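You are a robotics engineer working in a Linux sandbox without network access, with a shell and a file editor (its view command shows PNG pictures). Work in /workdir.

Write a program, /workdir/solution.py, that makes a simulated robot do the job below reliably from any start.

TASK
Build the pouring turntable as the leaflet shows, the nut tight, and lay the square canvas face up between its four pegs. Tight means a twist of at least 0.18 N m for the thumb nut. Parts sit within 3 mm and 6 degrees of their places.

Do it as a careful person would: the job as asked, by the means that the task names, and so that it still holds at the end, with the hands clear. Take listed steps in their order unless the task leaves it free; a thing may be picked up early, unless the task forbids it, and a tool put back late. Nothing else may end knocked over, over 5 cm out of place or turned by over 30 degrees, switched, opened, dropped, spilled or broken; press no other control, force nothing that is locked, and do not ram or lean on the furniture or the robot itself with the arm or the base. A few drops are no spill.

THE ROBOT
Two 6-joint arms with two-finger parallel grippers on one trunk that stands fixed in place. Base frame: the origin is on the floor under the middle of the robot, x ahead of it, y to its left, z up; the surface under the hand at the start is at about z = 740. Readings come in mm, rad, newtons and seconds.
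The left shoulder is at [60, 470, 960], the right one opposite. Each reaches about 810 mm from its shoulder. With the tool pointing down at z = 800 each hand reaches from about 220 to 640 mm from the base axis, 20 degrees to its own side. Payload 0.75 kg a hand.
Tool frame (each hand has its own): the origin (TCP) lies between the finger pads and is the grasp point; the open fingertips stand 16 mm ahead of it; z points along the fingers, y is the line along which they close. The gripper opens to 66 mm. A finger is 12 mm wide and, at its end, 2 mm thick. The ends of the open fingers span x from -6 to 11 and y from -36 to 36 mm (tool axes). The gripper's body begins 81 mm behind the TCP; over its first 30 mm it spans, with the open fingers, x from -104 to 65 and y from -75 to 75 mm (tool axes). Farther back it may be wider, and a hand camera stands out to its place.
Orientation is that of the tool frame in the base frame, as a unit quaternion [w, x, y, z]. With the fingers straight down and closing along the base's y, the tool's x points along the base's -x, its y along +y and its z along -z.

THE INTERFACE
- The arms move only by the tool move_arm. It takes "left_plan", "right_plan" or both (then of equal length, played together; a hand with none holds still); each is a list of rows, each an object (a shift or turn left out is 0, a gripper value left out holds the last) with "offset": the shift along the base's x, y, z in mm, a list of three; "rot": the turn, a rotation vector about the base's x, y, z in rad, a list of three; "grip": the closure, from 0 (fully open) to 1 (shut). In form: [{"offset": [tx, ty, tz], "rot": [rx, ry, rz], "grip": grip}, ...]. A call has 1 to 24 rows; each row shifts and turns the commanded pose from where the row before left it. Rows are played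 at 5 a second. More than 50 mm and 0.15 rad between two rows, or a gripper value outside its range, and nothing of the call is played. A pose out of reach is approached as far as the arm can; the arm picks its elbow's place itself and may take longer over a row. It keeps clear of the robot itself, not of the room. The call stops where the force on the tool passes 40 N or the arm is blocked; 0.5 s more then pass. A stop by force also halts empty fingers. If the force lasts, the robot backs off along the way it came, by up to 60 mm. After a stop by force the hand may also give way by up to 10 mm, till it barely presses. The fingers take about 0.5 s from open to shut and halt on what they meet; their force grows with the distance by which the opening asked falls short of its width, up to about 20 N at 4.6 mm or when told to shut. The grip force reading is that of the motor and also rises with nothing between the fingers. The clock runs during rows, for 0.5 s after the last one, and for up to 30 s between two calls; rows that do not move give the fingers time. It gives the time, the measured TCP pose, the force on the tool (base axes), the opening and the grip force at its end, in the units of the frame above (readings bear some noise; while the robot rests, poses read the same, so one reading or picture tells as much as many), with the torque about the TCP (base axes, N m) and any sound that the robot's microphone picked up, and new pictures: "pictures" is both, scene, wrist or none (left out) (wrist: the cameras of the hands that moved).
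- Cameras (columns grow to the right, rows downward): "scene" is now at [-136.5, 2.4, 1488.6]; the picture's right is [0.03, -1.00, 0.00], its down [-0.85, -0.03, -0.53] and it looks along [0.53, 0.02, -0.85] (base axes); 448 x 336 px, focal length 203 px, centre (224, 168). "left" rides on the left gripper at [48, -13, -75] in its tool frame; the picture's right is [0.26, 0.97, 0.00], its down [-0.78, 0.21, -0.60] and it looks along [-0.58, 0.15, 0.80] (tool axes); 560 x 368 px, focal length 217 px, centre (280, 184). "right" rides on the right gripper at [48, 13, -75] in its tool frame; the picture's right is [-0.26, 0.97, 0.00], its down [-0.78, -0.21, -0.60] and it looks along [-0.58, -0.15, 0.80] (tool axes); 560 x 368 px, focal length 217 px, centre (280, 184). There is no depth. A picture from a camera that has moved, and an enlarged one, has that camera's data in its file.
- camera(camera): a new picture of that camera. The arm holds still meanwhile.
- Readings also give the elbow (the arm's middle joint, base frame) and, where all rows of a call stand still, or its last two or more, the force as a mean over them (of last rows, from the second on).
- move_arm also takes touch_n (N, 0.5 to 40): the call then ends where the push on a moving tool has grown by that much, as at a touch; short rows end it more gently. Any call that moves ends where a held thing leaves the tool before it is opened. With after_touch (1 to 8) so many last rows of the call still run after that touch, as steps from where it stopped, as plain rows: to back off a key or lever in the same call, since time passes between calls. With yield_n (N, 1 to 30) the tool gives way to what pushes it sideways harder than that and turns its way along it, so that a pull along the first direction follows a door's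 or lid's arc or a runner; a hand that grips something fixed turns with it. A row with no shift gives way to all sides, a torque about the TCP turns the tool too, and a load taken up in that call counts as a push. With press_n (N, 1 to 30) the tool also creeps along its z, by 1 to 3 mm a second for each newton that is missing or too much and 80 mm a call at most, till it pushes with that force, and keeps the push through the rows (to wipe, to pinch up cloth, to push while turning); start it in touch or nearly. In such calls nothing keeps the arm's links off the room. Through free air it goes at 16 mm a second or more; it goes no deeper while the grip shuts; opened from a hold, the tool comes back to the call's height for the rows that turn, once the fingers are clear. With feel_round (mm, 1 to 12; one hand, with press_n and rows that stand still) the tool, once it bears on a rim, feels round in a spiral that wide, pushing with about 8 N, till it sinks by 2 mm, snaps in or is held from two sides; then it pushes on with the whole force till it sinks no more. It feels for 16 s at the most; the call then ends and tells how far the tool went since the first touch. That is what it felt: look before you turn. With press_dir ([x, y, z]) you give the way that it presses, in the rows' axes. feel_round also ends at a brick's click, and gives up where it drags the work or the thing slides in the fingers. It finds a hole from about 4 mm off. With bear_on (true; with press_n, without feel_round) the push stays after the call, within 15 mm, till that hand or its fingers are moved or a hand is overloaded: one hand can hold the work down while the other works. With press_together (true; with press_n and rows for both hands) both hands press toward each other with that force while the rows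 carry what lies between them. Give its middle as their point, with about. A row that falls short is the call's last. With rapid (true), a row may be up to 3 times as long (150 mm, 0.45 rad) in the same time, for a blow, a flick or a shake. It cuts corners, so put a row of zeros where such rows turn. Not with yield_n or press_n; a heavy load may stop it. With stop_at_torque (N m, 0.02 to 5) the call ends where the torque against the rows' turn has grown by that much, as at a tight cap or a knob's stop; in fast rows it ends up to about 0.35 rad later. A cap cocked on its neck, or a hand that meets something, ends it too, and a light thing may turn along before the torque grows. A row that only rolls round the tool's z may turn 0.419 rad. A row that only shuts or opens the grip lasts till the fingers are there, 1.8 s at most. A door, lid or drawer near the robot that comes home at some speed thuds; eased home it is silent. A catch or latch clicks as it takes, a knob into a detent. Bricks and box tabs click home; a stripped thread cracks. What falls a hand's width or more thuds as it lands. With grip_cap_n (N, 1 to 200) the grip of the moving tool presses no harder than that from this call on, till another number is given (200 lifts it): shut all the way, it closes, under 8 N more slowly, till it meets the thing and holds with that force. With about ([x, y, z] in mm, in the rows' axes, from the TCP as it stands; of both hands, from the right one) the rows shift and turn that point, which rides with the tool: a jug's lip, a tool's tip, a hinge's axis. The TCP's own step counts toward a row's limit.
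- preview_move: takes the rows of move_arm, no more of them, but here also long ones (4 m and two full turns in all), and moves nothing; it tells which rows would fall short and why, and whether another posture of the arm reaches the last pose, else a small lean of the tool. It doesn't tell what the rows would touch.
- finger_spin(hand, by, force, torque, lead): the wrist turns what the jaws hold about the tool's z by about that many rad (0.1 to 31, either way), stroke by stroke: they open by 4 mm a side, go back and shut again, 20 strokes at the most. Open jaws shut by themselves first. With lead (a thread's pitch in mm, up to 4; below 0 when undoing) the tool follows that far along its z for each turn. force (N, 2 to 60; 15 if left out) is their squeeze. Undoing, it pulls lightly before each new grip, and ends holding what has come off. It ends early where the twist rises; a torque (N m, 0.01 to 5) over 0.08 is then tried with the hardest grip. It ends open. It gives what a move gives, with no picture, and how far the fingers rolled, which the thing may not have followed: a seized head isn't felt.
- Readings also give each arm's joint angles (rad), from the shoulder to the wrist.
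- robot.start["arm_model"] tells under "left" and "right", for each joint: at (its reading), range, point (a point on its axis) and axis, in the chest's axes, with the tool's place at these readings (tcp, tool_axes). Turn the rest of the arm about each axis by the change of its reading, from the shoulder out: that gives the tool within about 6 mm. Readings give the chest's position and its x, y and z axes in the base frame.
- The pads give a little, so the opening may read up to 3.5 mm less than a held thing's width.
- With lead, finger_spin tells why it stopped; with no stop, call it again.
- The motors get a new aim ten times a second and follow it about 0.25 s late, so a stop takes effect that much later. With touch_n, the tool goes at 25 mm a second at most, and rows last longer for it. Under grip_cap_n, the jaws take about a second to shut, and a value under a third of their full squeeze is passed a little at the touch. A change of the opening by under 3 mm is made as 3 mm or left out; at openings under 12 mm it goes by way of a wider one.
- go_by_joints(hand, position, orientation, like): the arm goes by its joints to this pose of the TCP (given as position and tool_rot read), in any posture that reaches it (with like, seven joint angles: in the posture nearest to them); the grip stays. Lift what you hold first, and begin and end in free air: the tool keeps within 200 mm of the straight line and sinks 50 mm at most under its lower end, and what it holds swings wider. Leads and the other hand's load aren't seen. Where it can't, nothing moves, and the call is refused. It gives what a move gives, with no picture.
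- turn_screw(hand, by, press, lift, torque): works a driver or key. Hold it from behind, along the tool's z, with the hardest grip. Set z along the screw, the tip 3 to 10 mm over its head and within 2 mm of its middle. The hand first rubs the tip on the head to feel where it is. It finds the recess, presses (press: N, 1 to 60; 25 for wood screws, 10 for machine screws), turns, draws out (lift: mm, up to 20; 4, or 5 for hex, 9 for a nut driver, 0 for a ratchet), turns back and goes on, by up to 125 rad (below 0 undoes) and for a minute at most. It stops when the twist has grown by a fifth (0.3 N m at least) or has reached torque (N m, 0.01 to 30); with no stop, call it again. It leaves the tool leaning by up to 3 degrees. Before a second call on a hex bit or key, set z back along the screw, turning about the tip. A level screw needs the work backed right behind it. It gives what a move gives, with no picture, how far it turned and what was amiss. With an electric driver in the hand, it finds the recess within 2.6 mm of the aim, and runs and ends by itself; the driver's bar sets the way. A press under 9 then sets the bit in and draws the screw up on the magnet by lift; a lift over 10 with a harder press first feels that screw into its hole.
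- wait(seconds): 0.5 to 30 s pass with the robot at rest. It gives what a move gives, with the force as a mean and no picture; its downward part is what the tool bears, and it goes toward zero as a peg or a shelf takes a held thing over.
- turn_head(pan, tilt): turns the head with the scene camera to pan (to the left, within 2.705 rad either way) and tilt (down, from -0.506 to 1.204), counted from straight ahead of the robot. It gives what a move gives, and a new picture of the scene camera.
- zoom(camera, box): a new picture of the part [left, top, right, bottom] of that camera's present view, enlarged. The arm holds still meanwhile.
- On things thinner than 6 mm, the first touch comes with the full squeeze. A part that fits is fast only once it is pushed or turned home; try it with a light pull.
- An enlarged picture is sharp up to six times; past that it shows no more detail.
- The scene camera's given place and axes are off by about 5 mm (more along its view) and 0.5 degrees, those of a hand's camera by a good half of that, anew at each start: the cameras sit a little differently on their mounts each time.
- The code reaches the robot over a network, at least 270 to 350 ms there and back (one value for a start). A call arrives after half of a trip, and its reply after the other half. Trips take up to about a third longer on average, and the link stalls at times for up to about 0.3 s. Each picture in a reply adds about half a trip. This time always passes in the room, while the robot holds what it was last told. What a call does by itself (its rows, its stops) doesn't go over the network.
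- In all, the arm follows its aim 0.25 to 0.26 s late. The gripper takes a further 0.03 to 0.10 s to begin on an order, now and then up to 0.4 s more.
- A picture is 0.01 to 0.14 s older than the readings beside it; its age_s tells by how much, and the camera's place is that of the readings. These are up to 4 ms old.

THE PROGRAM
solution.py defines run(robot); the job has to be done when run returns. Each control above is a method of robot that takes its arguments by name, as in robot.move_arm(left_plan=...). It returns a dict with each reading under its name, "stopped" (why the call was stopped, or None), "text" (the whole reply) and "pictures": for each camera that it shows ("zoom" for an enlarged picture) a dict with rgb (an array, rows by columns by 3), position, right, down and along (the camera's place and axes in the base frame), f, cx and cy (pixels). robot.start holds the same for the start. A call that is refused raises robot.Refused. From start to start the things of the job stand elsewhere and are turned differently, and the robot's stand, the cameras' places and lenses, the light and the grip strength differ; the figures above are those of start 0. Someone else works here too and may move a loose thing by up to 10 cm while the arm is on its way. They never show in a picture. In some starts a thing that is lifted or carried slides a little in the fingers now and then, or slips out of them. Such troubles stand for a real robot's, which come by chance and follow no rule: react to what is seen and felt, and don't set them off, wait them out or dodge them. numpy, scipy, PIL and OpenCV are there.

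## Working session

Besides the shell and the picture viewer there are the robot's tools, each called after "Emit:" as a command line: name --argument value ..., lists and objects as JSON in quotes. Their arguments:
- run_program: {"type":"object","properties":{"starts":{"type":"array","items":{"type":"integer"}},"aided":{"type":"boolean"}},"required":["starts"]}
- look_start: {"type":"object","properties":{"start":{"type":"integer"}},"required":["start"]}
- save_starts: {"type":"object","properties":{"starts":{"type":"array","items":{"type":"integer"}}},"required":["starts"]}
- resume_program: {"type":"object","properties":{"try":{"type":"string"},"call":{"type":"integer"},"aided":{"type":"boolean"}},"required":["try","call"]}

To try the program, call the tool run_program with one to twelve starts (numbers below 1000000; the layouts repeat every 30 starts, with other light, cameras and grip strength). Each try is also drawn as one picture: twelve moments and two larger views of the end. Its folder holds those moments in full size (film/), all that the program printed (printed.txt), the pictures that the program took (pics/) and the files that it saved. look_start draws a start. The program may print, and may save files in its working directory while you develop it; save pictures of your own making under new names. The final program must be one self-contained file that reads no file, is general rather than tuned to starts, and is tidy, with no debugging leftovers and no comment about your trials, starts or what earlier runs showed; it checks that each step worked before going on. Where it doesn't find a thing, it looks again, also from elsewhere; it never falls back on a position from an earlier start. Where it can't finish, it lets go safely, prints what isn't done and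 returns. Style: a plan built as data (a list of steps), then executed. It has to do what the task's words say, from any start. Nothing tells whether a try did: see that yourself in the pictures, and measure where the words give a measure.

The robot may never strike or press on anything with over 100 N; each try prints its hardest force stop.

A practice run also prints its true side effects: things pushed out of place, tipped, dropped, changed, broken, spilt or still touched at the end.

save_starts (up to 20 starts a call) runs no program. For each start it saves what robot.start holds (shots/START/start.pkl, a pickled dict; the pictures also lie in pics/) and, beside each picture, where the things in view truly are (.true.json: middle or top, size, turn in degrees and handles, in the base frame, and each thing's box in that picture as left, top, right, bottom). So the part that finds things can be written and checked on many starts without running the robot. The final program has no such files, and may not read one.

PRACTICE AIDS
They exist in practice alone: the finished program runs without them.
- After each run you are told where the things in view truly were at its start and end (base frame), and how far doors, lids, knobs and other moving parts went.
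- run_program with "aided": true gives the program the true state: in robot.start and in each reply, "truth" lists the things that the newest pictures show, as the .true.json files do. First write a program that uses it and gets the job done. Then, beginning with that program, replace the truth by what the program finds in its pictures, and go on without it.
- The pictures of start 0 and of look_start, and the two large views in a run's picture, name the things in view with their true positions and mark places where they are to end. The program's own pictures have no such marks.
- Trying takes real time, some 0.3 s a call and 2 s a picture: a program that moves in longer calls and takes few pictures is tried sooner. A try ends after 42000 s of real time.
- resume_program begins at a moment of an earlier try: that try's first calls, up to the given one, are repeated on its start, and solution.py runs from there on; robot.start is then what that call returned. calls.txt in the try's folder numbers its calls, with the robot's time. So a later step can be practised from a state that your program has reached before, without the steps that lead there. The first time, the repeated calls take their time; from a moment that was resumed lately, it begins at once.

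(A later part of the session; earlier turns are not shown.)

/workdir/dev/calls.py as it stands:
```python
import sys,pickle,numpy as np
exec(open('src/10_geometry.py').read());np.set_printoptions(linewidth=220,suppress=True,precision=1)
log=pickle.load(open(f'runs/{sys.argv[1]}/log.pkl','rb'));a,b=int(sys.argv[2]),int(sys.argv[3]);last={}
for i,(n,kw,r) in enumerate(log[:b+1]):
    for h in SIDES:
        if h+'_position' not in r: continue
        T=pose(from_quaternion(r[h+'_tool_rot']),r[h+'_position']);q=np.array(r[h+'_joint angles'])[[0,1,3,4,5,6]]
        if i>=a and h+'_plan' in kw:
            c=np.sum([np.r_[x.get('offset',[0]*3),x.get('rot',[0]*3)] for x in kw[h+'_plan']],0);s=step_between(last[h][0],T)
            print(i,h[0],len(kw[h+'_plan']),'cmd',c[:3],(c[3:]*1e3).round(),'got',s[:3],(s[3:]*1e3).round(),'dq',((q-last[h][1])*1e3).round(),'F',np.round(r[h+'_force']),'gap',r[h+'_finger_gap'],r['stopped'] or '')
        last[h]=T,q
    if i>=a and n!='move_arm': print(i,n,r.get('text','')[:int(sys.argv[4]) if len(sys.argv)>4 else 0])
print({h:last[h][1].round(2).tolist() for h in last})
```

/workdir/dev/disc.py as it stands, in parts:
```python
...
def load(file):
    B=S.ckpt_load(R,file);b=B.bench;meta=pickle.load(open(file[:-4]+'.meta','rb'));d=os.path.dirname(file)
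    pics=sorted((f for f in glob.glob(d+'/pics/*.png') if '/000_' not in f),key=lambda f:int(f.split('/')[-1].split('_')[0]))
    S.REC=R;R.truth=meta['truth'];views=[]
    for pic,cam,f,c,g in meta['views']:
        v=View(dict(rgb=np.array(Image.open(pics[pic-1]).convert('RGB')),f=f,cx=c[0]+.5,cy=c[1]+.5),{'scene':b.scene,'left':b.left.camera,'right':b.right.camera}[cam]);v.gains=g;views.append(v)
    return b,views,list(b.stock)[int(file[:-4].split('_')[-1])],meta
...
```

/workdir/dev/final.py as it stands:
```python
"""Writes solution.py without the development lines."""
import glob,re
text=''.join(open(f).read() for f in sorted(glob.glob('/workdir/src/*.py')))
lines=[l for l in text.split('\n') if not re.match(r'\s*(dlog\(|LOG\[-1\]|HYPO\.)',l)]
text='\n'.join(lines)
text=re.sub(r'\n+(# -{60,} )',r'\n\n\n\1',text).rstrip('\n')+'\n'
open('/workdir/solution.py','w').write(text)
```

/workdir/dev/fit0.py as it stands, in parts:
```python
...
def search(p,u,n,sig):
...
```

View /workdir/runs/101_start175/film.png

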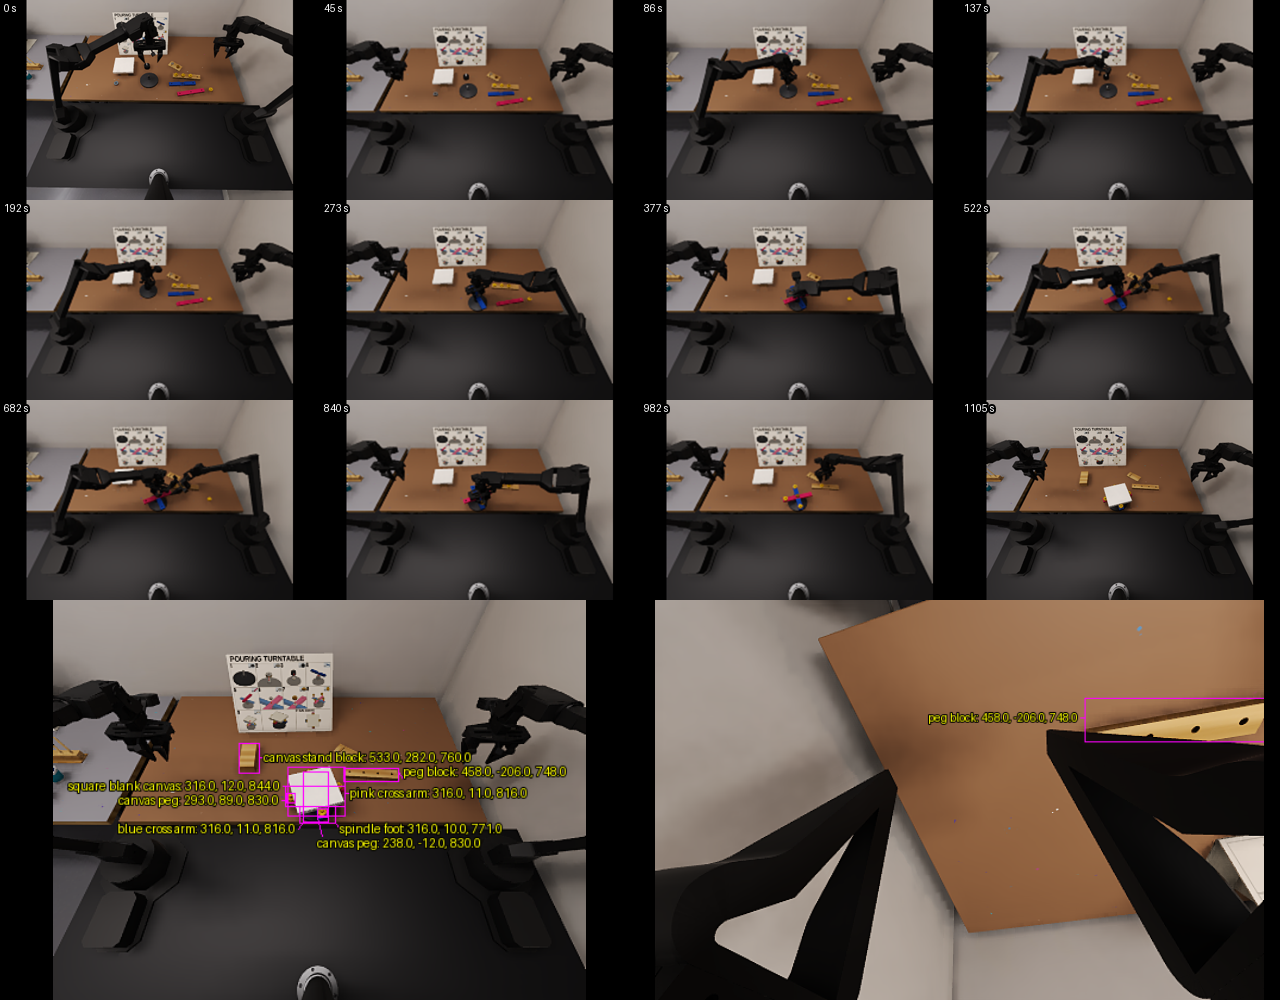

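```bash
cd /workdir && for s in 101_start172 101_start178 098_start164; do echo "-- $s"; grep -E "^   (nut|stroke)|gauge nut" runs/$s/log.txt | tail -7 | sed -e 's/ g\(2[0-9.]*\) z[0-9]*\([0-9]\.[0-9]\)/ g\1 z\2/g' | cut -c1-420; done; grep -n "^#.*nut" runs/101_start178/log.txt | tail -4 | cut -c1-150; grep -n "^#.*nut" runs/101_start172/log.txt | tail -4 | cut -c1-150
```

```text
-- 101_start172
   nut [-0.01 -0.03  2.21]  tool [ 1.56 -4.24 30.53] friction 0.14
   stroke 24.4 tool [304.32  41.13 843.9 ] | 0.04 g24.4 z3.8 | -0.04 g24.4 z3.7 | 0.05 g24.4 z3.8 | 0.05 g24.4 z3.6 | 0.05 g24.4 z3.6 | 0.00 g24.4 z3.7 | 0.04 g24.4 z3.6 | 0.06 g24.4 z3.5 | 0.03 g24.4 z3.3 | 0.04 g24.4 z3.0 | -0.03 g24.4 z3.1 | 0.02 g24.4 z3.0 | 0.02 g24.4 z3.0
   nut [ 0.05 -0.17  0.49]  tool [ 0.44 -4.46 26.72] friction 0.10
   stroke 24.5 tool [304.06  41.46 842.52] | -0.03 g24.5 z2.4 | -0.01 g24.5 z2.4 | 0.01 g24.5 z2.7 | 0.05 g24.5 z2.6 | 0.06 g24.5 z2.6 | 0.05 g24.5 z2.6 | 0.02 g24.5 z2.6 | 0.09 g24.5 z2.5 | 0.08 g24.5 z2.4 | 0.07 g24.5 z2.0 | 0.07 g24.5 z1.8 | 0.06 g24.5 z1.5 | -0.01 g24.5 z1.6
   nut [ 0.01 -0.16 -0.62]  tool [-0.91 -3.61 26.2 ] friction 0.12
   stroke 24.2 tool [304.83  40.96 838.92] | 0.03 g24.2 z8.8 | 0.20 g24.2 z8.8 | 0.11 g24.2 z8.8 | 0.28 g24.2 z8.9 | 0.69 g24.5 z8.9
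   gauge nut [0.57 0.58 0.57] [-0.22 -0.33 -0.47] 
-- 101_start178
   nut [-0.11 -0.17  2.35]  tool [ 1.2  -4.74 29.28] friction 0.07
   stroke 24.4 tool [314.39  33.47 843.89] | 0.03 g24.4 z4.1 | 0.01 g24.4 z3.9 | 0.08 g24.4 z4.0 | 0.08 g24.4 z4.0 | 0.02 g24.4 z3.8 | 0.10 g24.4 z4.1 | 0.04 g24.4 z3.7 | -0.00 g24.4 z3.5 | 0.03 g24.4 z3.5 | 0.04 g24.4 z3.4 | 0.07 g24.4 z2.9 | 0.02 g24.4 z3.0 | -0.01 g24.4 z2.9
   nut [-0.09 -0.2   1.16]  tool [-0.57 -3.76 29.45] friction 0.11
   stroke 24.4 tool [314.11  33.35 839.38] | 0.05 g24.4 z9.7 | 0.07 g24.4 z9.4 | 0.10 g24.4 z9.6 | 0.04 g24.4 z9.7 | 0.08 g24.4 z9.7 | 0.07 g24.4 z9.7 | 0.02 g24.4 z9.5 | 0.10 g24.4 z9.2 | 0.10 g24.4 z9.5 | 0.09 g24.4 z9.3 | 0.11 g24.4 z9.1 | 0.11 g24.4 z9.1 | 0.11 g24.4 z9.3
   nut [ 0.05 -0.02  0.35]  tool [ 0.74 -1.69 24.57] friction 0.09
   stroke 24.4 tool [314.59  33.2  840.52] | 0.51 g24.4 z0.5 | 0.56 g24.9 z0.4
   gauge nut [0.63 0.63 0.63] [ 0.15 -0.1   0.42] 
-- 098_start164
   nut [ 0.09 -0.13  2.11]  tool [ 1.18 -5.69 25.96] friction 0.15
   stroke 24.3 tool [318.05  30.89 844.99] | -0.00 g24.3 z5.0 | -0.03 g24.3 z5.0 | 0.05 g24.3 z4.9 | 0.03 g24.3 z4.9 | -0.01 g24.3 z4.8 | 0.03 g24.3 z4.8 | 0.07 g24.3 z4.7 | 0.04 g24.3 z4.6 | 0.04 g24.3 z4.5 | 0.00 g24.3 z4.4 | 0.04 g24.3 z4.3 | -0.02 g24.3 z4.2 | -0.03 g24.3 z4.2
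   nut [ 0.01 -0.16  1.35]  tool [ 2.24 -3.   32.06] friction 0.11
   stroke 24.5 tool [317.76  33.74 842.24] | -0.00 g24.5 z2.3 | 0.05 g24.5 z2.3 | 0.05 g24.5 z2.4 | 0.04 g24.5 z2.4 | 0.02 g24.5 z2.5 | 0.03 g24.5 z2.7 | -0.02 g24.5 z2.6 | 0.02 g24.5 z2.3 | -0.01 g24.5 z2.0 | 0.03 g24.5 z1.9 | 0.05 g24.5 z1.8 | -0.05 g24.3 z1.9 | 0.06 g24.3 z1.8
   nut [ 0.14 -0.14  0.36]  tool [-2.17 -5.26 29.79] friction 0.13
   stroke 24.5 tool [317.93  33.29 839.53] | 0.02 g24.5 z9.5 | 0.01 g24.5 z9.6 | 0.18 g24.5 z9.3 | 0.33 g24.5 z9.4 | 0.35 g24.3 z9.6
   gauge nut [0.55 0.56 0.56] [-0.19  0.01  0.24] 
187:#382 pic73 left: pink arm 0.66/3.7, hub! 0.32/0.5, *foot 0.57/2.5, *nut 0.77/2.6
190:#410 pic74 left: pink arm 0.68/3.6, hub! 0.31/0.6, *foot 0.61/1.0, *nut 0.74/2.6
193:#439 pic75 left: *foot 0.59/0.9, *nut 0.74/0.6
197:#456 pic77 left: pink arm 0.70/3.3, foot 0.62/1.8, *nut 0.64/0.9
202:#383 pic81 left: *foot 0.66/0.9, *nut 0.78/1.5
205:#408 pic82 left: *foot 0.66/1.5, *nut 0.77/0.9
208:#436 pic83 left: *foot 0.67/1.0, *nut 0.72/1.2
212:#455 pic85 left: blue arm 0.69/3.7, pink arm 0.59/3.0, foot 0.56/0.8, *nut 0.59/0.8
```

```bash
cd /workdir && python3 - <<'EOF'
import pickle,glob,re,collections
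for f in sorted(glob.glob('runs/098_*/log.pkl')+glob.glob('runs/101_*/log.pkl')):
    log=pickle.load(open(f,'rb'));s=[]
    for i,(n,kw,r) in enumerate(log):
        for l in r.get('text','').split('\n'):
            if re.search('sound|heard|click|crack|thud',l): s.append(f'#{i} {l[:40]}')
    print(f[5:17],s)
EOF
python3 dev/calls.py 101_start178 445 452 | cut -c1-150
```

```text
098_start160 []
098_start161 []
098_start162 []
098_start163 []
098_start164 ['#145 heard: thud']
098_start165 []
098_start166 []
098_start167 []
098_start168 []
098_start169 []
101_start170 []
101_start171 []
101_start172 []
101_start173 []
101_start174 []
101_start175 []
101_start176 []
101_start177 []
101_start178 []
101_start179 []
445 l 1 cmd [-0.5  0.3  0. ] [2. 2. 0.] got [ 0.   0.1 -0.1] [0. 0. 0.] dq [0. 0. 0. 0. 0. 0.] F [-1.  0.  0.] gap 46.3 
446 l 1 cmd [-0.5  0.2  0. ] [1. 2. 0.] got [ 0.1  0.1 -0.1] [0. 0. 0.] dq [0. 0. 0. 0. 0. 0.] F [-1.  0.  1.] gap 46.3 
447 l 1 cmd [-0.6  0.1  0. ] [1. 3. 0.] got [-2.4  2.8 -0.2] [15. 11.  1.] dq [-2.  0.  0.  2. 15.  0.] F [-3.  6.  0.] gap 46.3 
448 l 1 cmd [ 1.4 -2.3 -0.1] [-11.  -7.   0.] got [ 1.2 -1.8 -0.1] [-11.  -4.  -4.] dq [ 0.  0.  0.  2. -8. -3.] F [-6.  8.  1.] gap 46.3 
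449 l 2 cmd [0 0 0] [0. 0. 0.] got [ 0.8 -1.   0.1] [-4. -4.  3.] dq [ 0.  2.  0.  0. -6.  0.] F [ 1. -2.  4.] gap 24.4 
450 l 3 cmd [0. 0. 0.] [  -3.  -13. -420.] got [1.7 0.5 0. ] [ -10.   -3. -393.] dq [  -7.    0.    0.    8.   -1. -403.] F [-1. -0.  0.] gap 24.4 
451 l 2 cmd [0. 0. 0.] [  -0.   -7. -140.] got [ 0.5  0.6 -0.1] [  -3.   -3. -140.] dq [  -1.    0.    0.    0.    0. -142.] F [-3.  5.  1.] gap 24.9 
452 l 1 cmd [0.4 0.  1.4] [-4.  1.  9.] got [ 0.1 -0.1  0. ] [-0. -0. -3.] dq [ 0.  0. -1.  0.  0. -3.] F [ 0. -3.  2.] gap 24.9 
{'left': [1.02, 0.64, 1.35, 0.03, 1.14, 2.18], 'right': [0.61, 0.75, 1.62, 1.24, 1.07, 0.86]}
```

```bash
cd /workdir && python3 dev/final.py && python3 dev/lint.py; python3 -m pyflakes solution.py; cp solution.py final_102.py; rm -rf src_102; cp -r src src_102; wc -l solution.py; grep -nE "dlog|LOG|truth|pickle|open\(|_err|tr\(" solution.py | head; diff final_097.py solution.py; head -30 solution.py
```

```text
undefined set()
unused {'run'}
unused attrs set()
sample 280 {'eye'}
sample 294 {'eye'}
note 1101 {'given'}
2863 solution.py
2351a2352,2353
>             if not went_in and seat.leeway and self.hangs_on(hand, seat):
>                 return
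2367a2370,2375
>     def hangs_on(self, hand, seat):
>         """Whether the held washer has the stud's tip in its bore, so that it will slide down once it is let go."""
>         self.see(hand, seat.base, hand.held, close_up=True)
>         *aside, height = seat.miss(hand.held)
>         return height < seat.depth + 0.5 and math.hypot(*aside) < 1.1
> 
2580a2589,2590
>                 hand.arm.relax()
>                 hand.nudge((0, 0, min(0, start[2, 3] - hand.tool.pose[2, 3])))     # the hub rides up on the way
2585c2595
<                 hand.set_gap(GRIPS[name].width)     # the hub, which rides up a little, slides down again
---
>                 hand.set_gap(GRIPS[name].width)
2755c2765
<         """Whether this is the nut on its stud or a peg in its hole, so that lifting it might lift the turntable."""
---
>         """Whether a part is on the stud or in a hole, so that lifting it might cock it or lift the turntable."""
2757c2767
<         return (thing.name == "nut" and math.hypot(x, y) < 4 and z < SHAPES["hub"].height + 3.5
---
>         return (thing.name in ("washer", "nut") and math.hypot(x, y) < 4 and z < SHAPES["hub"].height + 3.5
"""Builds the pouring turntable and lays the canvas between its pegs.

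Lengths are in mm, angles in rad. A pose is a 4x4 matrix; a twist is (shift, turn).
One Kalman filter holds the arms' and cameras' calibration together with the poses of
all things; it is fed by fitting edge models of the things to the pictures.
"""
import contextlib
import itertools
import math
from dataclasses import dataclass, field, replace

import cv2
import numpy as np

TABLE = 740.0       # the height of the table
WALL = -635.0       # the hands keep to the left of this
SIDES = ("left", "right")
UP = np.array([0, 0, 1.0])


class Trouble(Exception):
    """A step did not work out."""


class NoWay(Trouble):
    """A hand has no free way to where it should go."""


# ---------------------------------------------------------------- geometry
python3.13: No module named pyflakes
```

Emit:
run_program --starts '[180,181,182,183,184,185,186,187,188,189]'

```text
start 180: the program ran to its end; ended at 1068 s after 673 calls; force stops 0; side effects: none; picture: runs/102_start180/film.png
truly, at the start (base frame, mm): spindle foot middle [435.0, 88.0, 771.0], turned 36.0 degrees; thrust bearing middle [267.0, 98.0, 745.0], turned -167.0 degrees; turntable hub middle [245.0, 301.0, 765.0], turned -17.0 degrees; blue cross arm middle [273.0, -108.0, 747.0], turned 87.0 degrees; pink cross arm middle [199.0, -198.0, 747.0], turned -82.0 degrees; steel washer middle [459.0, -136.0, 757.0], turned -75.0 degrees; canvas peg middle [363.0, -133.0, 763.0], turned -101.0 degrees; canvas peg middle [353.0, -187.0, 763.0], turned -101.0 degrees; canvas peg middle [343.0, -241.0, 763.0], turned -101.0 degrees; canvas peg middle [333.0, -295.0, 763.0], turned -101.0 degrees; square blank canvas middle [424.0, 327.0, 788.0], turned -82.0 degrees; thumb nut middle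 [474.0, -189.0, 753.0], turned -75.0 degrees; peg block middle [348.0, -214.0, 748.0], turned -101.0 degrees; washer board middle [467.0, -165.0, 748.0], turned -75.0 degrees; canvas stand block middle [424.0, 327.0, 760.0], turned -82.0 degrees; leaflet middle [706.0, 123.0, 873.0], turned -102.0 degrees
truly, at the end (base frame, mm): spindle foot middle [370.0, -20.0, 771.0], turned 25.0 degrees; turntable hub middle [370.0, -20.0, 806.0], turned 59.0 degrees; blue cross arm middle [370.0, -21.0, 816.0], turned 19.0 degrees; pink cross arm middle [370.0, -21.0, 816.0], turned -70.0 degrees; canvas peg middle [397.0, -98.0, 830.0], turned -97.0 degrees; canvas peg middle [293.0, -48.0, 830.0], turned -126.0 degrees; canvas peg middle [447.0, 6.0, 830.0], turned 114.0 degrees; canvas peg middle [342.0, 56.0, 830.0], turned 24.0 degrees; square blank canvas middle [370.0, -20.0, 844.0], turned -71.0 degrees; canvas stand block middle [423.0, 327.0, 760.0], turned -82.0 degrees; peg block middle [345.0, -220.0, 748.0], turned -101.0 degrees; washer board middle [467.0, -166.0, 748.0], turned -75.0 degrees
The nut is tight at 0.27 N m.
The turntable is built and the canvas lies on it.

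start 181: the program ran to its end; ended at 993 s after 645 calls; force stops 0; side effects: none; picture: runs/102_start181/film.png
truly, at the start (base frame, mm): spindle foot middle [344.0, -26.0, 771.0], turned -52.0 degrees; thrust bearing middle [523.0, -56.0, 745.0], turned -89.0 degrees; turntable hub middle [344.0, 352.0, 765.0], turned -14.0 degrees; blue cross arm middle [320.0, -379.0, 747.0], turned -89.0 degrees; pink cross arm middle [247.0, -329.0, 747.0], turned -87.0 degrees; steel washer middle [555.0, -243.0, 757.0], turned -82.0 degrees; canvas peg middle [385.0, -186.0, 763.0], turned -86.0 degrees; canvas peg middle [388.0, -240.0, 763.0], turned -86.0 degrees; canvas peg middle [392.0, -295.0, 763.0], turned -86.0 degrees; canvas peg middle [396.0, -350.0, 763.0], turned -86.0 degrees; square blank canvas middle [337.0, 189.0, 788.0], turned -84.0 degrees; thumb nut middle [563.0, -297.0, 753.0], turned -82.0 degrees; canvas stand block middle [337.0, 189.0, 760.0], turned -84.0 degrees; peg block middle [390.0, -268.0, 748.0], turned -86.0 degrees; leaflet middle [664.0, 65.0, 873.0], turned -91.0 degrees; washer board middle [559.0, -273.0, 748.0], turned -82.0 degrees
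truly, at the end (base frame, mm): spindle foot middle [344.0, -26.0, 771.0], turned -52.0 degrees; thrust bearing middle [345.0, -26.0, 775.0], turned -134.0 degrees; turntable hub middle [345.0, -25.0, 806.0], turned 136.0 degrees; blue cross arm middle [345.0, -25.0, 816.0], turned 112.0 degrees; pink cross arm middle [346.0, -25.0, 816.0], turned 22.0 degrees; canvas peg middle [315.0, 50.0, 830.0], turned -110.0 degrees; canvas peg middle [376.0, -101.0, 830.0], turned -63.0 degrees; canvas peg middle [421.0, 5.0, 830.0], turned 147.0 degrees; canvas peg middle [270.0, -56.0, 830.0], turned -35.0 degrees; square blank canvas middle [347.0, -26.0, 844.0], turned -67.0 degrees; peg block middle [387.0, -272.0, 748.0], turned -87.0 degrees; canvas stand block middle [337.0, 189.0, 760.0], turned -84.0 degrees; washer board middle [563.0, -274.0, 748.0], turned -82.0 degrees
The nut is tight at 0.29 N m.
The turntable is built and the canvas lies on it.

start 182: the program ran to its end; ended at 1163 s after 704 calls; force stops 0; side effects: none; picture: runs/102_start182/film.png
truly, at the start (base frame, mm): spindle foot middle [515.0, 95.0, 771.0], turned -102.0 degrees; thrust bearing middle [390.0, 299.0, 745.0], turned 8.0 degrees; turntable hub middle [310.0, 244.0, 765.0], turned -131.0 degrees; blue cross arm middle [369.0, -142.0, 747.0], turned -90.0 degrees; pink cross arm middle [296.0, -191.0, 747.0], turned -92.0 degrees; canvas peg middle [456.0, -74.0, 763.0], turned -96.0 degrees; canvas peg middle [450.0, -129.0, 763.0], turned -96.0 degrees; canvas peg middle [444.0, -183.0, 763.0], turned -96.0 degrees; canvas peg middle [456.0, -376.0, 759.0], turned -152.0 degrees; square blank canvas middle [520.0, 285.0, 788.0], turned -96.0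 degrees; thumb nut middle [599.0, -123.0, 753.0], turned -101.0 degrees; peg block middle [447.0, -156.0, 748.0], turned -96.0 degrees; washer board middle [604.0, -98.0, 748.0], turned -101.0 degrees; canvas stand block middle [520.0, 285.0, 760.0], turned -96.0 degrees
truly, at the end (base frame, mm): spindle foot middle [312.0, 36.0, 771.0], turned -101.0 degrees; thrust bearing middle [311.0, 37.0, 775.0], turned 136.0 degrees; turntable hub middle [311.0, 36.0, 806.0], turned 145.0 degrees; blue cross arm middle [312.0, 37.0, 816.0], turned 11.0 degrees; pink cross arm middle [312.0, 37.0, 816.0], turned 101.0 degrees; canvas peg middle [328.0, -43.0, 830.0], turned -39.0 degrees; canvas peg middle [296.0, 117.0, 830.0], turned -10.0 degrees; canvas peg middle [232.0, 22.0, 830.0], turned -69.0 degrees; canvas peg middle [392.0, 53.0, 830.0], turned -169.0 degrees; square blank canvas middle [312.0, 38.0, 844.0], turned -169.0 degrees; canvas stand block middle [520.0, 285.0, 760.0], turned -96.0 degrees; peg block middle [446.0, -161.0, 748.0], turned -96.0 degrees
The nut is tight at 0.28 N m.
The turntable is built and the canvas lies on it.

start 183: the program ran to its end; ended at 1071 s after 668 calls; force stops 0; side effects: none; picture: runs/102_start183/film.png
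truly, at the start (base frame, mm): spindle foot middle [507.0, 0.0, 771.0], turned -178.0 degrees; thrust bearing middle [593.0, 180.0, 745.0], turned -141.0 degrees; turntable hub middle [275.0, 92.0, 765.0], turned -22.0 degrees; blue cross arm middle [312.0, -251.0, 747.0], turned 91.0 degrees; pink cross arm middle [253.0, -190.0, 747.0], turned -88.0 degrees; canvas peg middle [388.0, -108.0, 763.0], turned -90.0 degrees; canvas peg middle [388.0, -163.0, 763.0], turned -90.0 degrees; canvas peg middle [388.0, -218.0, 763.0], turned -90.0 degrees; canvas peg middle [508.0, -278.0, 759.0], turned 54.0 degrees; square blank canvas middle [419.0, 258.0, 788.0], turned -79.0 degrees; thumb nut middle [548.0, -204.0, 753.0], turned -61.0 degrees; canvas stand block middle [419.0, 258.0, 760.0], turned -79.0 degrees; peg block middle [388.0, -190.0, 748.0], turned -90.0 degrees; washer board middle [545.0, -167.0, 748.0], turned -122.0 degrees
truly, at the end (base frame, mm): spindle foot middle [307.0, 35.0, 771.0], turned -176.0 degrees; turntable hub middle [307.0, 35.0, 806.0], turned -92.0 degrees; blue cross arm middle [307.0, 35.0, 816.0], turned -152.0 degrees; pink cross arm middle [307.0, 35.0, 816.0], turned 118.0 degrees; canvas peg middle [345.0, -37.0, 830.0], turned -2.0 degrees; canvas peg middle [269.0, 108.0, 830.0], turned -4.0 degrees; canvas peg middle [234.0, -3.0, 830.0], turned -46.0 degrees; canvas peg middle [379.0, 73.0, 830.0], turned 24.0 degrees; square blank canvas middle [306.0, 34.0, 844.0], turned -62.0 degrees; canvas stand block middle [419.0, 258.0, 760.0], turned -79.0 degrees; peg block middle [387.0, -193.0, 748.0], turned -90.0 degrees; washer board middle [547.0, -171.0, 748.0], turned -121.0 degrees
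The nut is tight at 0.29 N m.
The turntable is built and the canvas lies on it.

start 184: the program ran to its end; ended at 544 s after 174 calls; force stops 0; side effects: none; picture: runs/102_start184/film.png
truly, at the start (base frame, mm): spindle foot middle [299.0, 42.0, 771.0], turned 170.0 degrees; thrust bearing middle [209.0, 186.0, 745.0], turned -177.0 degrees; turntable hub middle [427.0, 100.0, 765.0], turned -170.0 degrees; blue cross arm middle [280.0, -203.0, 747.0], turned -84.0 degrees; steel washer middle [480.0, -96.0, 757.0], turned -86.0 degrees; canvas peg middle [360.0, -123.0, 763.0], turned -94.0 degrees; canvas peg middle [356.0, -178.0, 763.0], turned -94.0 degrees; canvas peg middle [352.0, -233.0, 763.0], turned -94.0 degrees; square blank canvas middle [415.0, 253.0, 788.0], turned -115.0 degrees; thumb nut middle [474.0, -170.0, 753.0], turned 104.0 degrees; washer board middle [482.0, -126.0, 748.0], turned -86.0 degrees; peg block middle [354.0, -205.0, 748.0], turned -94.0 degrees; leaflet middle [676.0, 50.0, 873.0], turned -75.0 degrees
truly, at the end (base frame, mm): spindle foot middle [299.0, 42.0, 771.0], turned 170.0 degrees; turntable hub middle [427.0, 100.0, 765.0], turned -170.0 degrees; blue cross arm middle [280.0, -203.0, 747.0], turned -84.0 degrees; steel washer middle [480.0, -96.0, 757.0], turned -86.0 degrees; canvas peg middle [360.0, -123.0, 763.0], turned -94.0 degrees; canvas peg middle [356.0, -178.0, 763.0], turned -94.0 degrees; canvas peg middle [352.0, -233.0, 763.0], turned -94.0 degrees; canvas peg middle [315.0, -346.0, 759.0], turned 127.0 degrees; square blank canvas middle [415.0, 253.0, 788.0], turned -115.0 degrees; thumb nut middle [474.0, -170.0, 753.0], turned 104.0 degrees; peg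 block middle [354.0, -205.0, 748.0], turned -94.0 degrees; washer board middle [482.0, -126.0, 748.0], turned -86.0 degrees
Trying to put the thrust bearing on the spindle: no bearing is to be found.
Trying to put the thrust bearing on the spindle: the bearing is not where it should be.
Trying to put the thrust bearing on the spindle: the bearing is not where it should be.
Trying to put the thrust bearing on the spindle: the bearing is not where it should be.
Trying to put the thrust bearing on the spindle: the bearing is not where it should be.
Trying to put the thrust bearing on the spindle: no bearing is to be found.
Trying to put the thrust bearing on the spindle: no bearing is to be found.
Trying to put the thrust bearing on the spindle: no bearing is to be found.
Not done: put the thrust bearing on the spindle; put the hub on the spindle; slide the foot within reach of both hands; put the blue arm on the stud; put the pink arm across it; put the washer on the stud; set the thumb nut on the stud; screw the thumb nut tight; put a peg into the first hole of the blue arm; put a peg into the second hole of the blue arm; put a peg into the first hole of the pink arm; put a peg into the second hole of the pink arm; lay the canvas between the pegs

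start 185: the program ran to its end; ended at 1101 s after 698 calls; force stops 0; side effects: none; picture: runs/102_start185/film.png
truly, at the start (base frame, mm): spindle foot middle [354.0, 31.0, 771.0], turned -78.0 degrees; thrust bearing middle [236.0, 296.0, 745.0], turned 44.0 degrees; turntable hub middle [216.0, 142.0, 765.0], turned -173.0 degrees; blue cross arm middle [262.0, -210.0, 747.0], turned 89.0 degrees; canvas peg middle [362.0, -115.0, 763.0], turned -103.0 degrees; canvas peg middle [349.0, -168.0, 763.0], turned -103.0 degrees; canvas peg middle [337.0, -222.0, 763.0], turned -103.0 degrees; canvas peg middle [324.0, -275.0, 763.0], turned -103.0 degrees; square blank canvas middle [391.0, 306.0, 788.0], turned -104.0 degrees; thumb nut middle [495.0, -159.0, 753.0], turned -92.0 degrees; peg block middle [343.0, -195.0, 748.0], turned -103.0 degrees; washer board middle [496.0, -134.0, 748.0], turned -92.0 degrees; leaflet middle [684.0, 45.0, 873.0], turned -83.0 degrees
truly, at the end (base frame, mm): spindle foot middle [354.0, 31.0, 771.0], turned -78.0 degrees; thrust bearing middle [353.0, 31.0, 775.0], turned 157.0 degrees; turntable hub middle [353.0, 31.0, 806.0], turned -150.0 degrees; blue cross arm middle [354.0, 32.0, 816.0], turned -153.0 degrees; pink cross arm middle [354.0, 32.0, 816.0], turned 118.0 degrees; canvas peg middle [281.0, -6.0, 830.0], turned -119.0 degrees; canvas peg middle [392.0, -40.0, 830.0], turned 150.0 degrees; canvas peg middle [315.0, 104.0, 830.0], turned -177.0 degrees; canvas peg middle [426.0, 69.0, 830.0], turned 136.0 degrees; square blank canvas middle [353.0, 32.0, 844.0], turned -153.0 degrees; canvas stand block middle [391.0, 306.0, 760.0], turned -104.0 degrees; peg block middle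 [344.0, -196.0, 748.0], turned -102.0 degrees; washer board middle [498.0, -135.0, 748.0], turned -91.0 degrees
Trying to put the thrust bearing on the spindle: the bearing is not where it should be.
The nut is tight at 0.28 N m.
The turntable is built and the canvas lies on it.

start 186: the program ran to its end; ended at 1069 s after 685 calls; force stops 0; side effects: none; picture: runs/102_start186/film.png
truly, at the start (base frame, mm): spindle foot middle [361.0, 11.0, 771.0], turned -86.0 degrees; thrust bearing middle [284.0, 332.0, 745.0], turned -14.0 degrees; turntable hub middle [230.0, 147.0, 765.0], turned 124.0 degrees; blue cross arm middle [269.0, -238.0, 747.0], turned -86.0 degrees; steel washer middle [443.0, -156.0, 757.0], turned -91.0 degrees; canvas peg middle [349.0, -132.0, 763.0], turned -86.0 degrees; canvas peg middle [352.0, -187.0, 763.0], turned -86.0 degrees; canvas peg middle [355.0, -242.0, 763.0], turned -86.0 degrees; canvas peg middle [440.0, -373.0, 759.0], turned 158.0 degrees; square blank canvas middle [393.0, 249.0, 788.0], turned -79.0 degrees; thumb nut middle [442.0, -211.0, 753.0], turned -91.0 degrees; peg block middle [354.0, -214.0, 748.0], turned -86.0 degrees; canvas stand block middle [393.0, 249.0, 760.0], turned -79.0 degrees; washer board middle [442.0, -186.0, 748.0], turned -91.0 degrees; leaflet middle [627.0, 54.0, 873.0], turned -100.0 degrees
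truly, at the end (base frame, mm): spindle foot middle [361.0, 11.0, 771.0], turned -86.0 degrees; thrust bearing middle [361.0, 10.0, 775.0], turned 129.0 degrees; turntable hub middle [361.0, 10.0, 806.0], turned -159.0 degrees; blue cross arm middle [361.0, 11.0, 816.0], turned 18.0 degrees; pink cross arm middle [361.0, 11.0, 816.0], turned -71.0 degrees; steel washer middle [361.0, 10.0, 824.0], turned -96.0 degrees; canvas peg middle [283.0, -14.0, 830.0], turned -68.0 degrees; canvas peg middle [335.0, 88.0, 830.0], turned 7.0 degrees; canvas peg middle [387.0, -67.0, 830.0], turned -6.0 degrees; canvas peg middle [439.0, 36.0, 830.0], turned -93.0 degrees; square blank canvas middle [362.0, 10.0, 844.0], turned -72.0 degrees; thumb nut middle [361.0, 10.0, 830.0], turned 175.0 degrees; canvas stand block middle [393.0, 249.0, 760.0], turned -79.0 degrees; peg block middle [352.0, -217.0, 748.0], turned -85.0 degrees; washer board middle [442.0, -186.0, 748.0], turned -91.0 degrees
The nut is tight at 0.26 N m.
The turntable is built and the canvas lies on it.

start 187: the program ran to its end; ended at 1123 s after 752 calls; force stops 0; side effects: none; picture: runs/102_start187/film.png
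truly, at the start (base frame, mm): spindle foot middle [494.0, -16.0, 771.0], turned 106.0 degrees; thrust bearing middle [340.0, 126.0, 745.0], turned 94.0 degrees; turntable hub middle [249.0, 140.0, 765.0], turned -72.0 degrees; blue cross arm middle [330.0, -222.0, 747.0], turned -92.0 degrees; pink cross arm middle [357.0, -432.0, 747.0], turned 152.0 degrees; canvas peg middle [415.0, -165.0, 763.0], turned -91.0 degrees; canvas peg middle [414.0, -220.0, 763.0], turned -91.0 degrees; canvas peg middle [413.0, -275.0, 763.0], turned -91.0 degrees; canvas peg middle [412.0, -330.0, 763.0], turned -91.0 degrees; square blank canvas middle [475.0, 262.0, 788.0], turned -109.0 degrees; peg block middle [413.0, -247.0, 748.0], turned -91.0 degrees; washer board middle [552.0, -219.0, 748.0], turned -107.0 degrees
truly, at the end (base frame, mm): spindle foot middle [384.0, -11.0, 771.0], turned 106.0 degrees; thrust bearing middle [384.0, -11.0, 775.0], turned -33.0 degrees; turntable hub middle [384.0, -11.0, 806.0], turned -129.0 degrees; blue cross arm middle [384.0, -12.0, 816.0], turned 22.0 degrees; pink cross arm middle [384.0, -12.0, 816.0], turned 112.0 degrees; steel washer middle [384.0, -11.0, 824.0], turned -107.0 degrees; canvas peg middle [459.0, 19.0, 830.0], turned -153.0 degrees; canvas peg middle [413.0, -88.0, 830.0], turned -8.0 degrees; canvas peg middle [308.0, -43.0, 830.0], turned -97.0 degrees; canvas peg middle [353.0, 64.0, 830.0], turned 172.0 degrees; square blank canvas middle [384.0, -11.0, 844.0], turned -158.0 degrees; thumb nut middle [384.0, -11.0, 830.0], turned -125.0 degrees; peg block middle [415.0, -250.0, 748.0], turned -87.0 degrees; canvas stand block middle [478.0, 258.0, 760.0], turned -108.0 degrees; washer board middle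 [558.0, -224.0, 748.0], turned -107.0 degrees
Trying to put the blue arm on the stud: the right hand was stopped: stopped in row 5 (right hand): the held thing left the tool; the commanded pose is now the measured one.
The nut is tight at 0.29 N m.
The turntable is built and the canvas lies on it.

start 188: the program ran to its end; ended at 1160 s after 751 calls; force stops 0; side effects: none; picture: runs/102_start188/film.png
truly, at the start (base frame, mm): spindle foot middle [341.0, 27.0, 771.0], turned -83.0 degrees; thrust bearing middle [379.0, 200.0, 745.0], turned 112.0 degrees; turntable hub middle [272.0, 154.0, 765.0], turned -102.0 degrees; blue cross arm middle [271.0, -212.0, 747.0], turned -89.0 degrees; steel washer middle [492.0, -113.0, 757.0], turned -107.0 degrees; canvas peg middle [332.0, -110.0, 763.0], turned -87.0 degrees; canvas peg middle [334.0, -165.0, 763.0], turned -87.0 degrees; canvas peg middle [337.0, -219.0, 763.0], turned -87.0 degrees; canvas peg middle [321.0, -337.0, 759.0], turned 17.0 degrees; square blank canvas middle [390.0, 304.0, 788.0], turned -65.0 degrees; thumb nut middle [453.0, -157.0, 753.0], turned -174.0 degrees; peg block middle [336.0, -192.0, 748.0], turned -87.0 degrees; washer board middle [483.0, -142.0, 748.0], turned -107.0 degrees; canvas stand block middle [390.0, 304.0, 760.0], turned -65.0 degrees; leaflet middle [701.0, 172.0, 873.0], turned -83.0 degrees
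truly, at the end (base frame, mm): spindle foot middle [341.0, 27.0, 771.0], turned -83.0 degrees; thrust bearing middle [341.0, 27.0, 775.0], turned 173.0 degrees; turntable hub middle [341.0, 27.0, 806.0], turned -9.0 degrees; blue cross arm middle [341.0, 28.0, 816.0], turned 24.0 degrees; pink cross arm middle [341.0, 28.0, 816.0], turned 113.0 degrees; steel washer middle [341.0, 27.0, 824.0], turned -106.0 degrees; canvas peg middle [266.0, -5.0, 830.0], turned -80.0 degrees; canvas peg middle [308.0, 103.0, 830.0], turned -5.0 degrees; canvas peg middle [374.0, -48.0, 830.0], turned -79.0 degrees; canvas peg middle [416.0, 60.0, 830.0], turned -46.0 degrees; square blank canvas middle [340.0, 28.0, 844.0], turned -66.0 degrees; thumb nut middle [341.0, 27.0, 830.0], turned -143.0 degrees; canvas stand block middle [389.0, 307.0, 760.0], turned -66.0 degrees; peg block middle [334.0, -194.0, 748.0], turned -87.0 degrees; washer board middle [482.0, -143.0, 748.0], turned -107.0 degrees
Trying to put the washer on the stud: the right hand was stopped: stopped in row 5 (right hand): the held thing left the tool; the commanded pose is now the measured one.
Trying to set the thumb nut on the stud: the right hand was stopped: stopped in row 5 (right hand): the held thing left the tool; the commanded pose is now the measured one.
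The nut is tight at 0.28 N m.
The turntable is built and the canvas lies on it.

start 189: the program ran to its end; ended at 1069 s after 677 calls; force stops 0; side effects: none; picture: runs/102_start189/film.png
truly, at the start (base frame, mm): spindle foot middle [462.0, 21.0, 771.0], turned 62.0 degrees; thrust bearing middle [404.0, 161.0, 745.0], turned -53.0 degrees; turntable hub middle [309.0, 249.0, 765.0], turned 4.0 degrees; blue cross arm middle [313.0, -167.0, 747.0], turned -89.0 degrees; pink cross arm middle [259.0, -175.0, 747.0], turned -92.0 degrees; canvas peg middle [415.0, -133.0, 763.0], turned -95.0 degrees; canvas peg middle [410.0, -187.0, 763.0], turned -95.0 degrees; canvas peg middle [404.0, -242.0, 763.0], turned -95.0 degrees; canvas peg middle [458.0, -371.0, 759.0], turned -109.0 degrees; square blank canvas middle [463.0, 273.0, 788.0], turned -113.0 degrees; thumb nut middle [543.0, -203.0, 753.0], turned -44.0 degrees; peg block middle [407.0, -215.0, 748.0], turned -95.0 degrees; washer board middle [542.0, -164.0, 748.0], turned -89.0 degrees; leaflet middle [757.0, 89.0, 873.0], turned -102.0 degrees
truly, at the end (base frame, mm): spindle foot middle [306.0, 33.0, 771.0], turned 62.0 degrees; thrust bearing middle [306.0, 33.0, 775.0], turned -175.0 degrees; turntable hub middle [306.0, 33.0, 806.0], turned 83.0 degrees; blue cross arm middle [306.0, 34.0, 816.0], turned 24.0 degrees; pink cross arm middle [307.0, 34.0, 816.0], turned 115.0 degrees; canvas peg middle [272.0, 108.0, 830.0], turned -14.0 degrees; canvas peg middle [341.0, -40.0, 830.0], turned -71.0 degrees; canvas peg middle [232.0, 0.0, 830.0], turned -56.0 degrees; canvas peg middle [381.0, 68.0, 830.0], turned -9.0 degrees; square blank canvas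 middle [306.0, 34.0, 844.0], turned -156.0 degrees; canvas stand block middle [464.0, 271.0, 760.0], turned -112.0 degrees; peg block middle [405.0, -218.0, 748.0], turned -96.0 degrees; washer board middle [542.0, -164.0, 748.0], turned -89.0 degrees
The nut is tight at 0.29 N m.
The turntable is built and the canvas lies on it.
```

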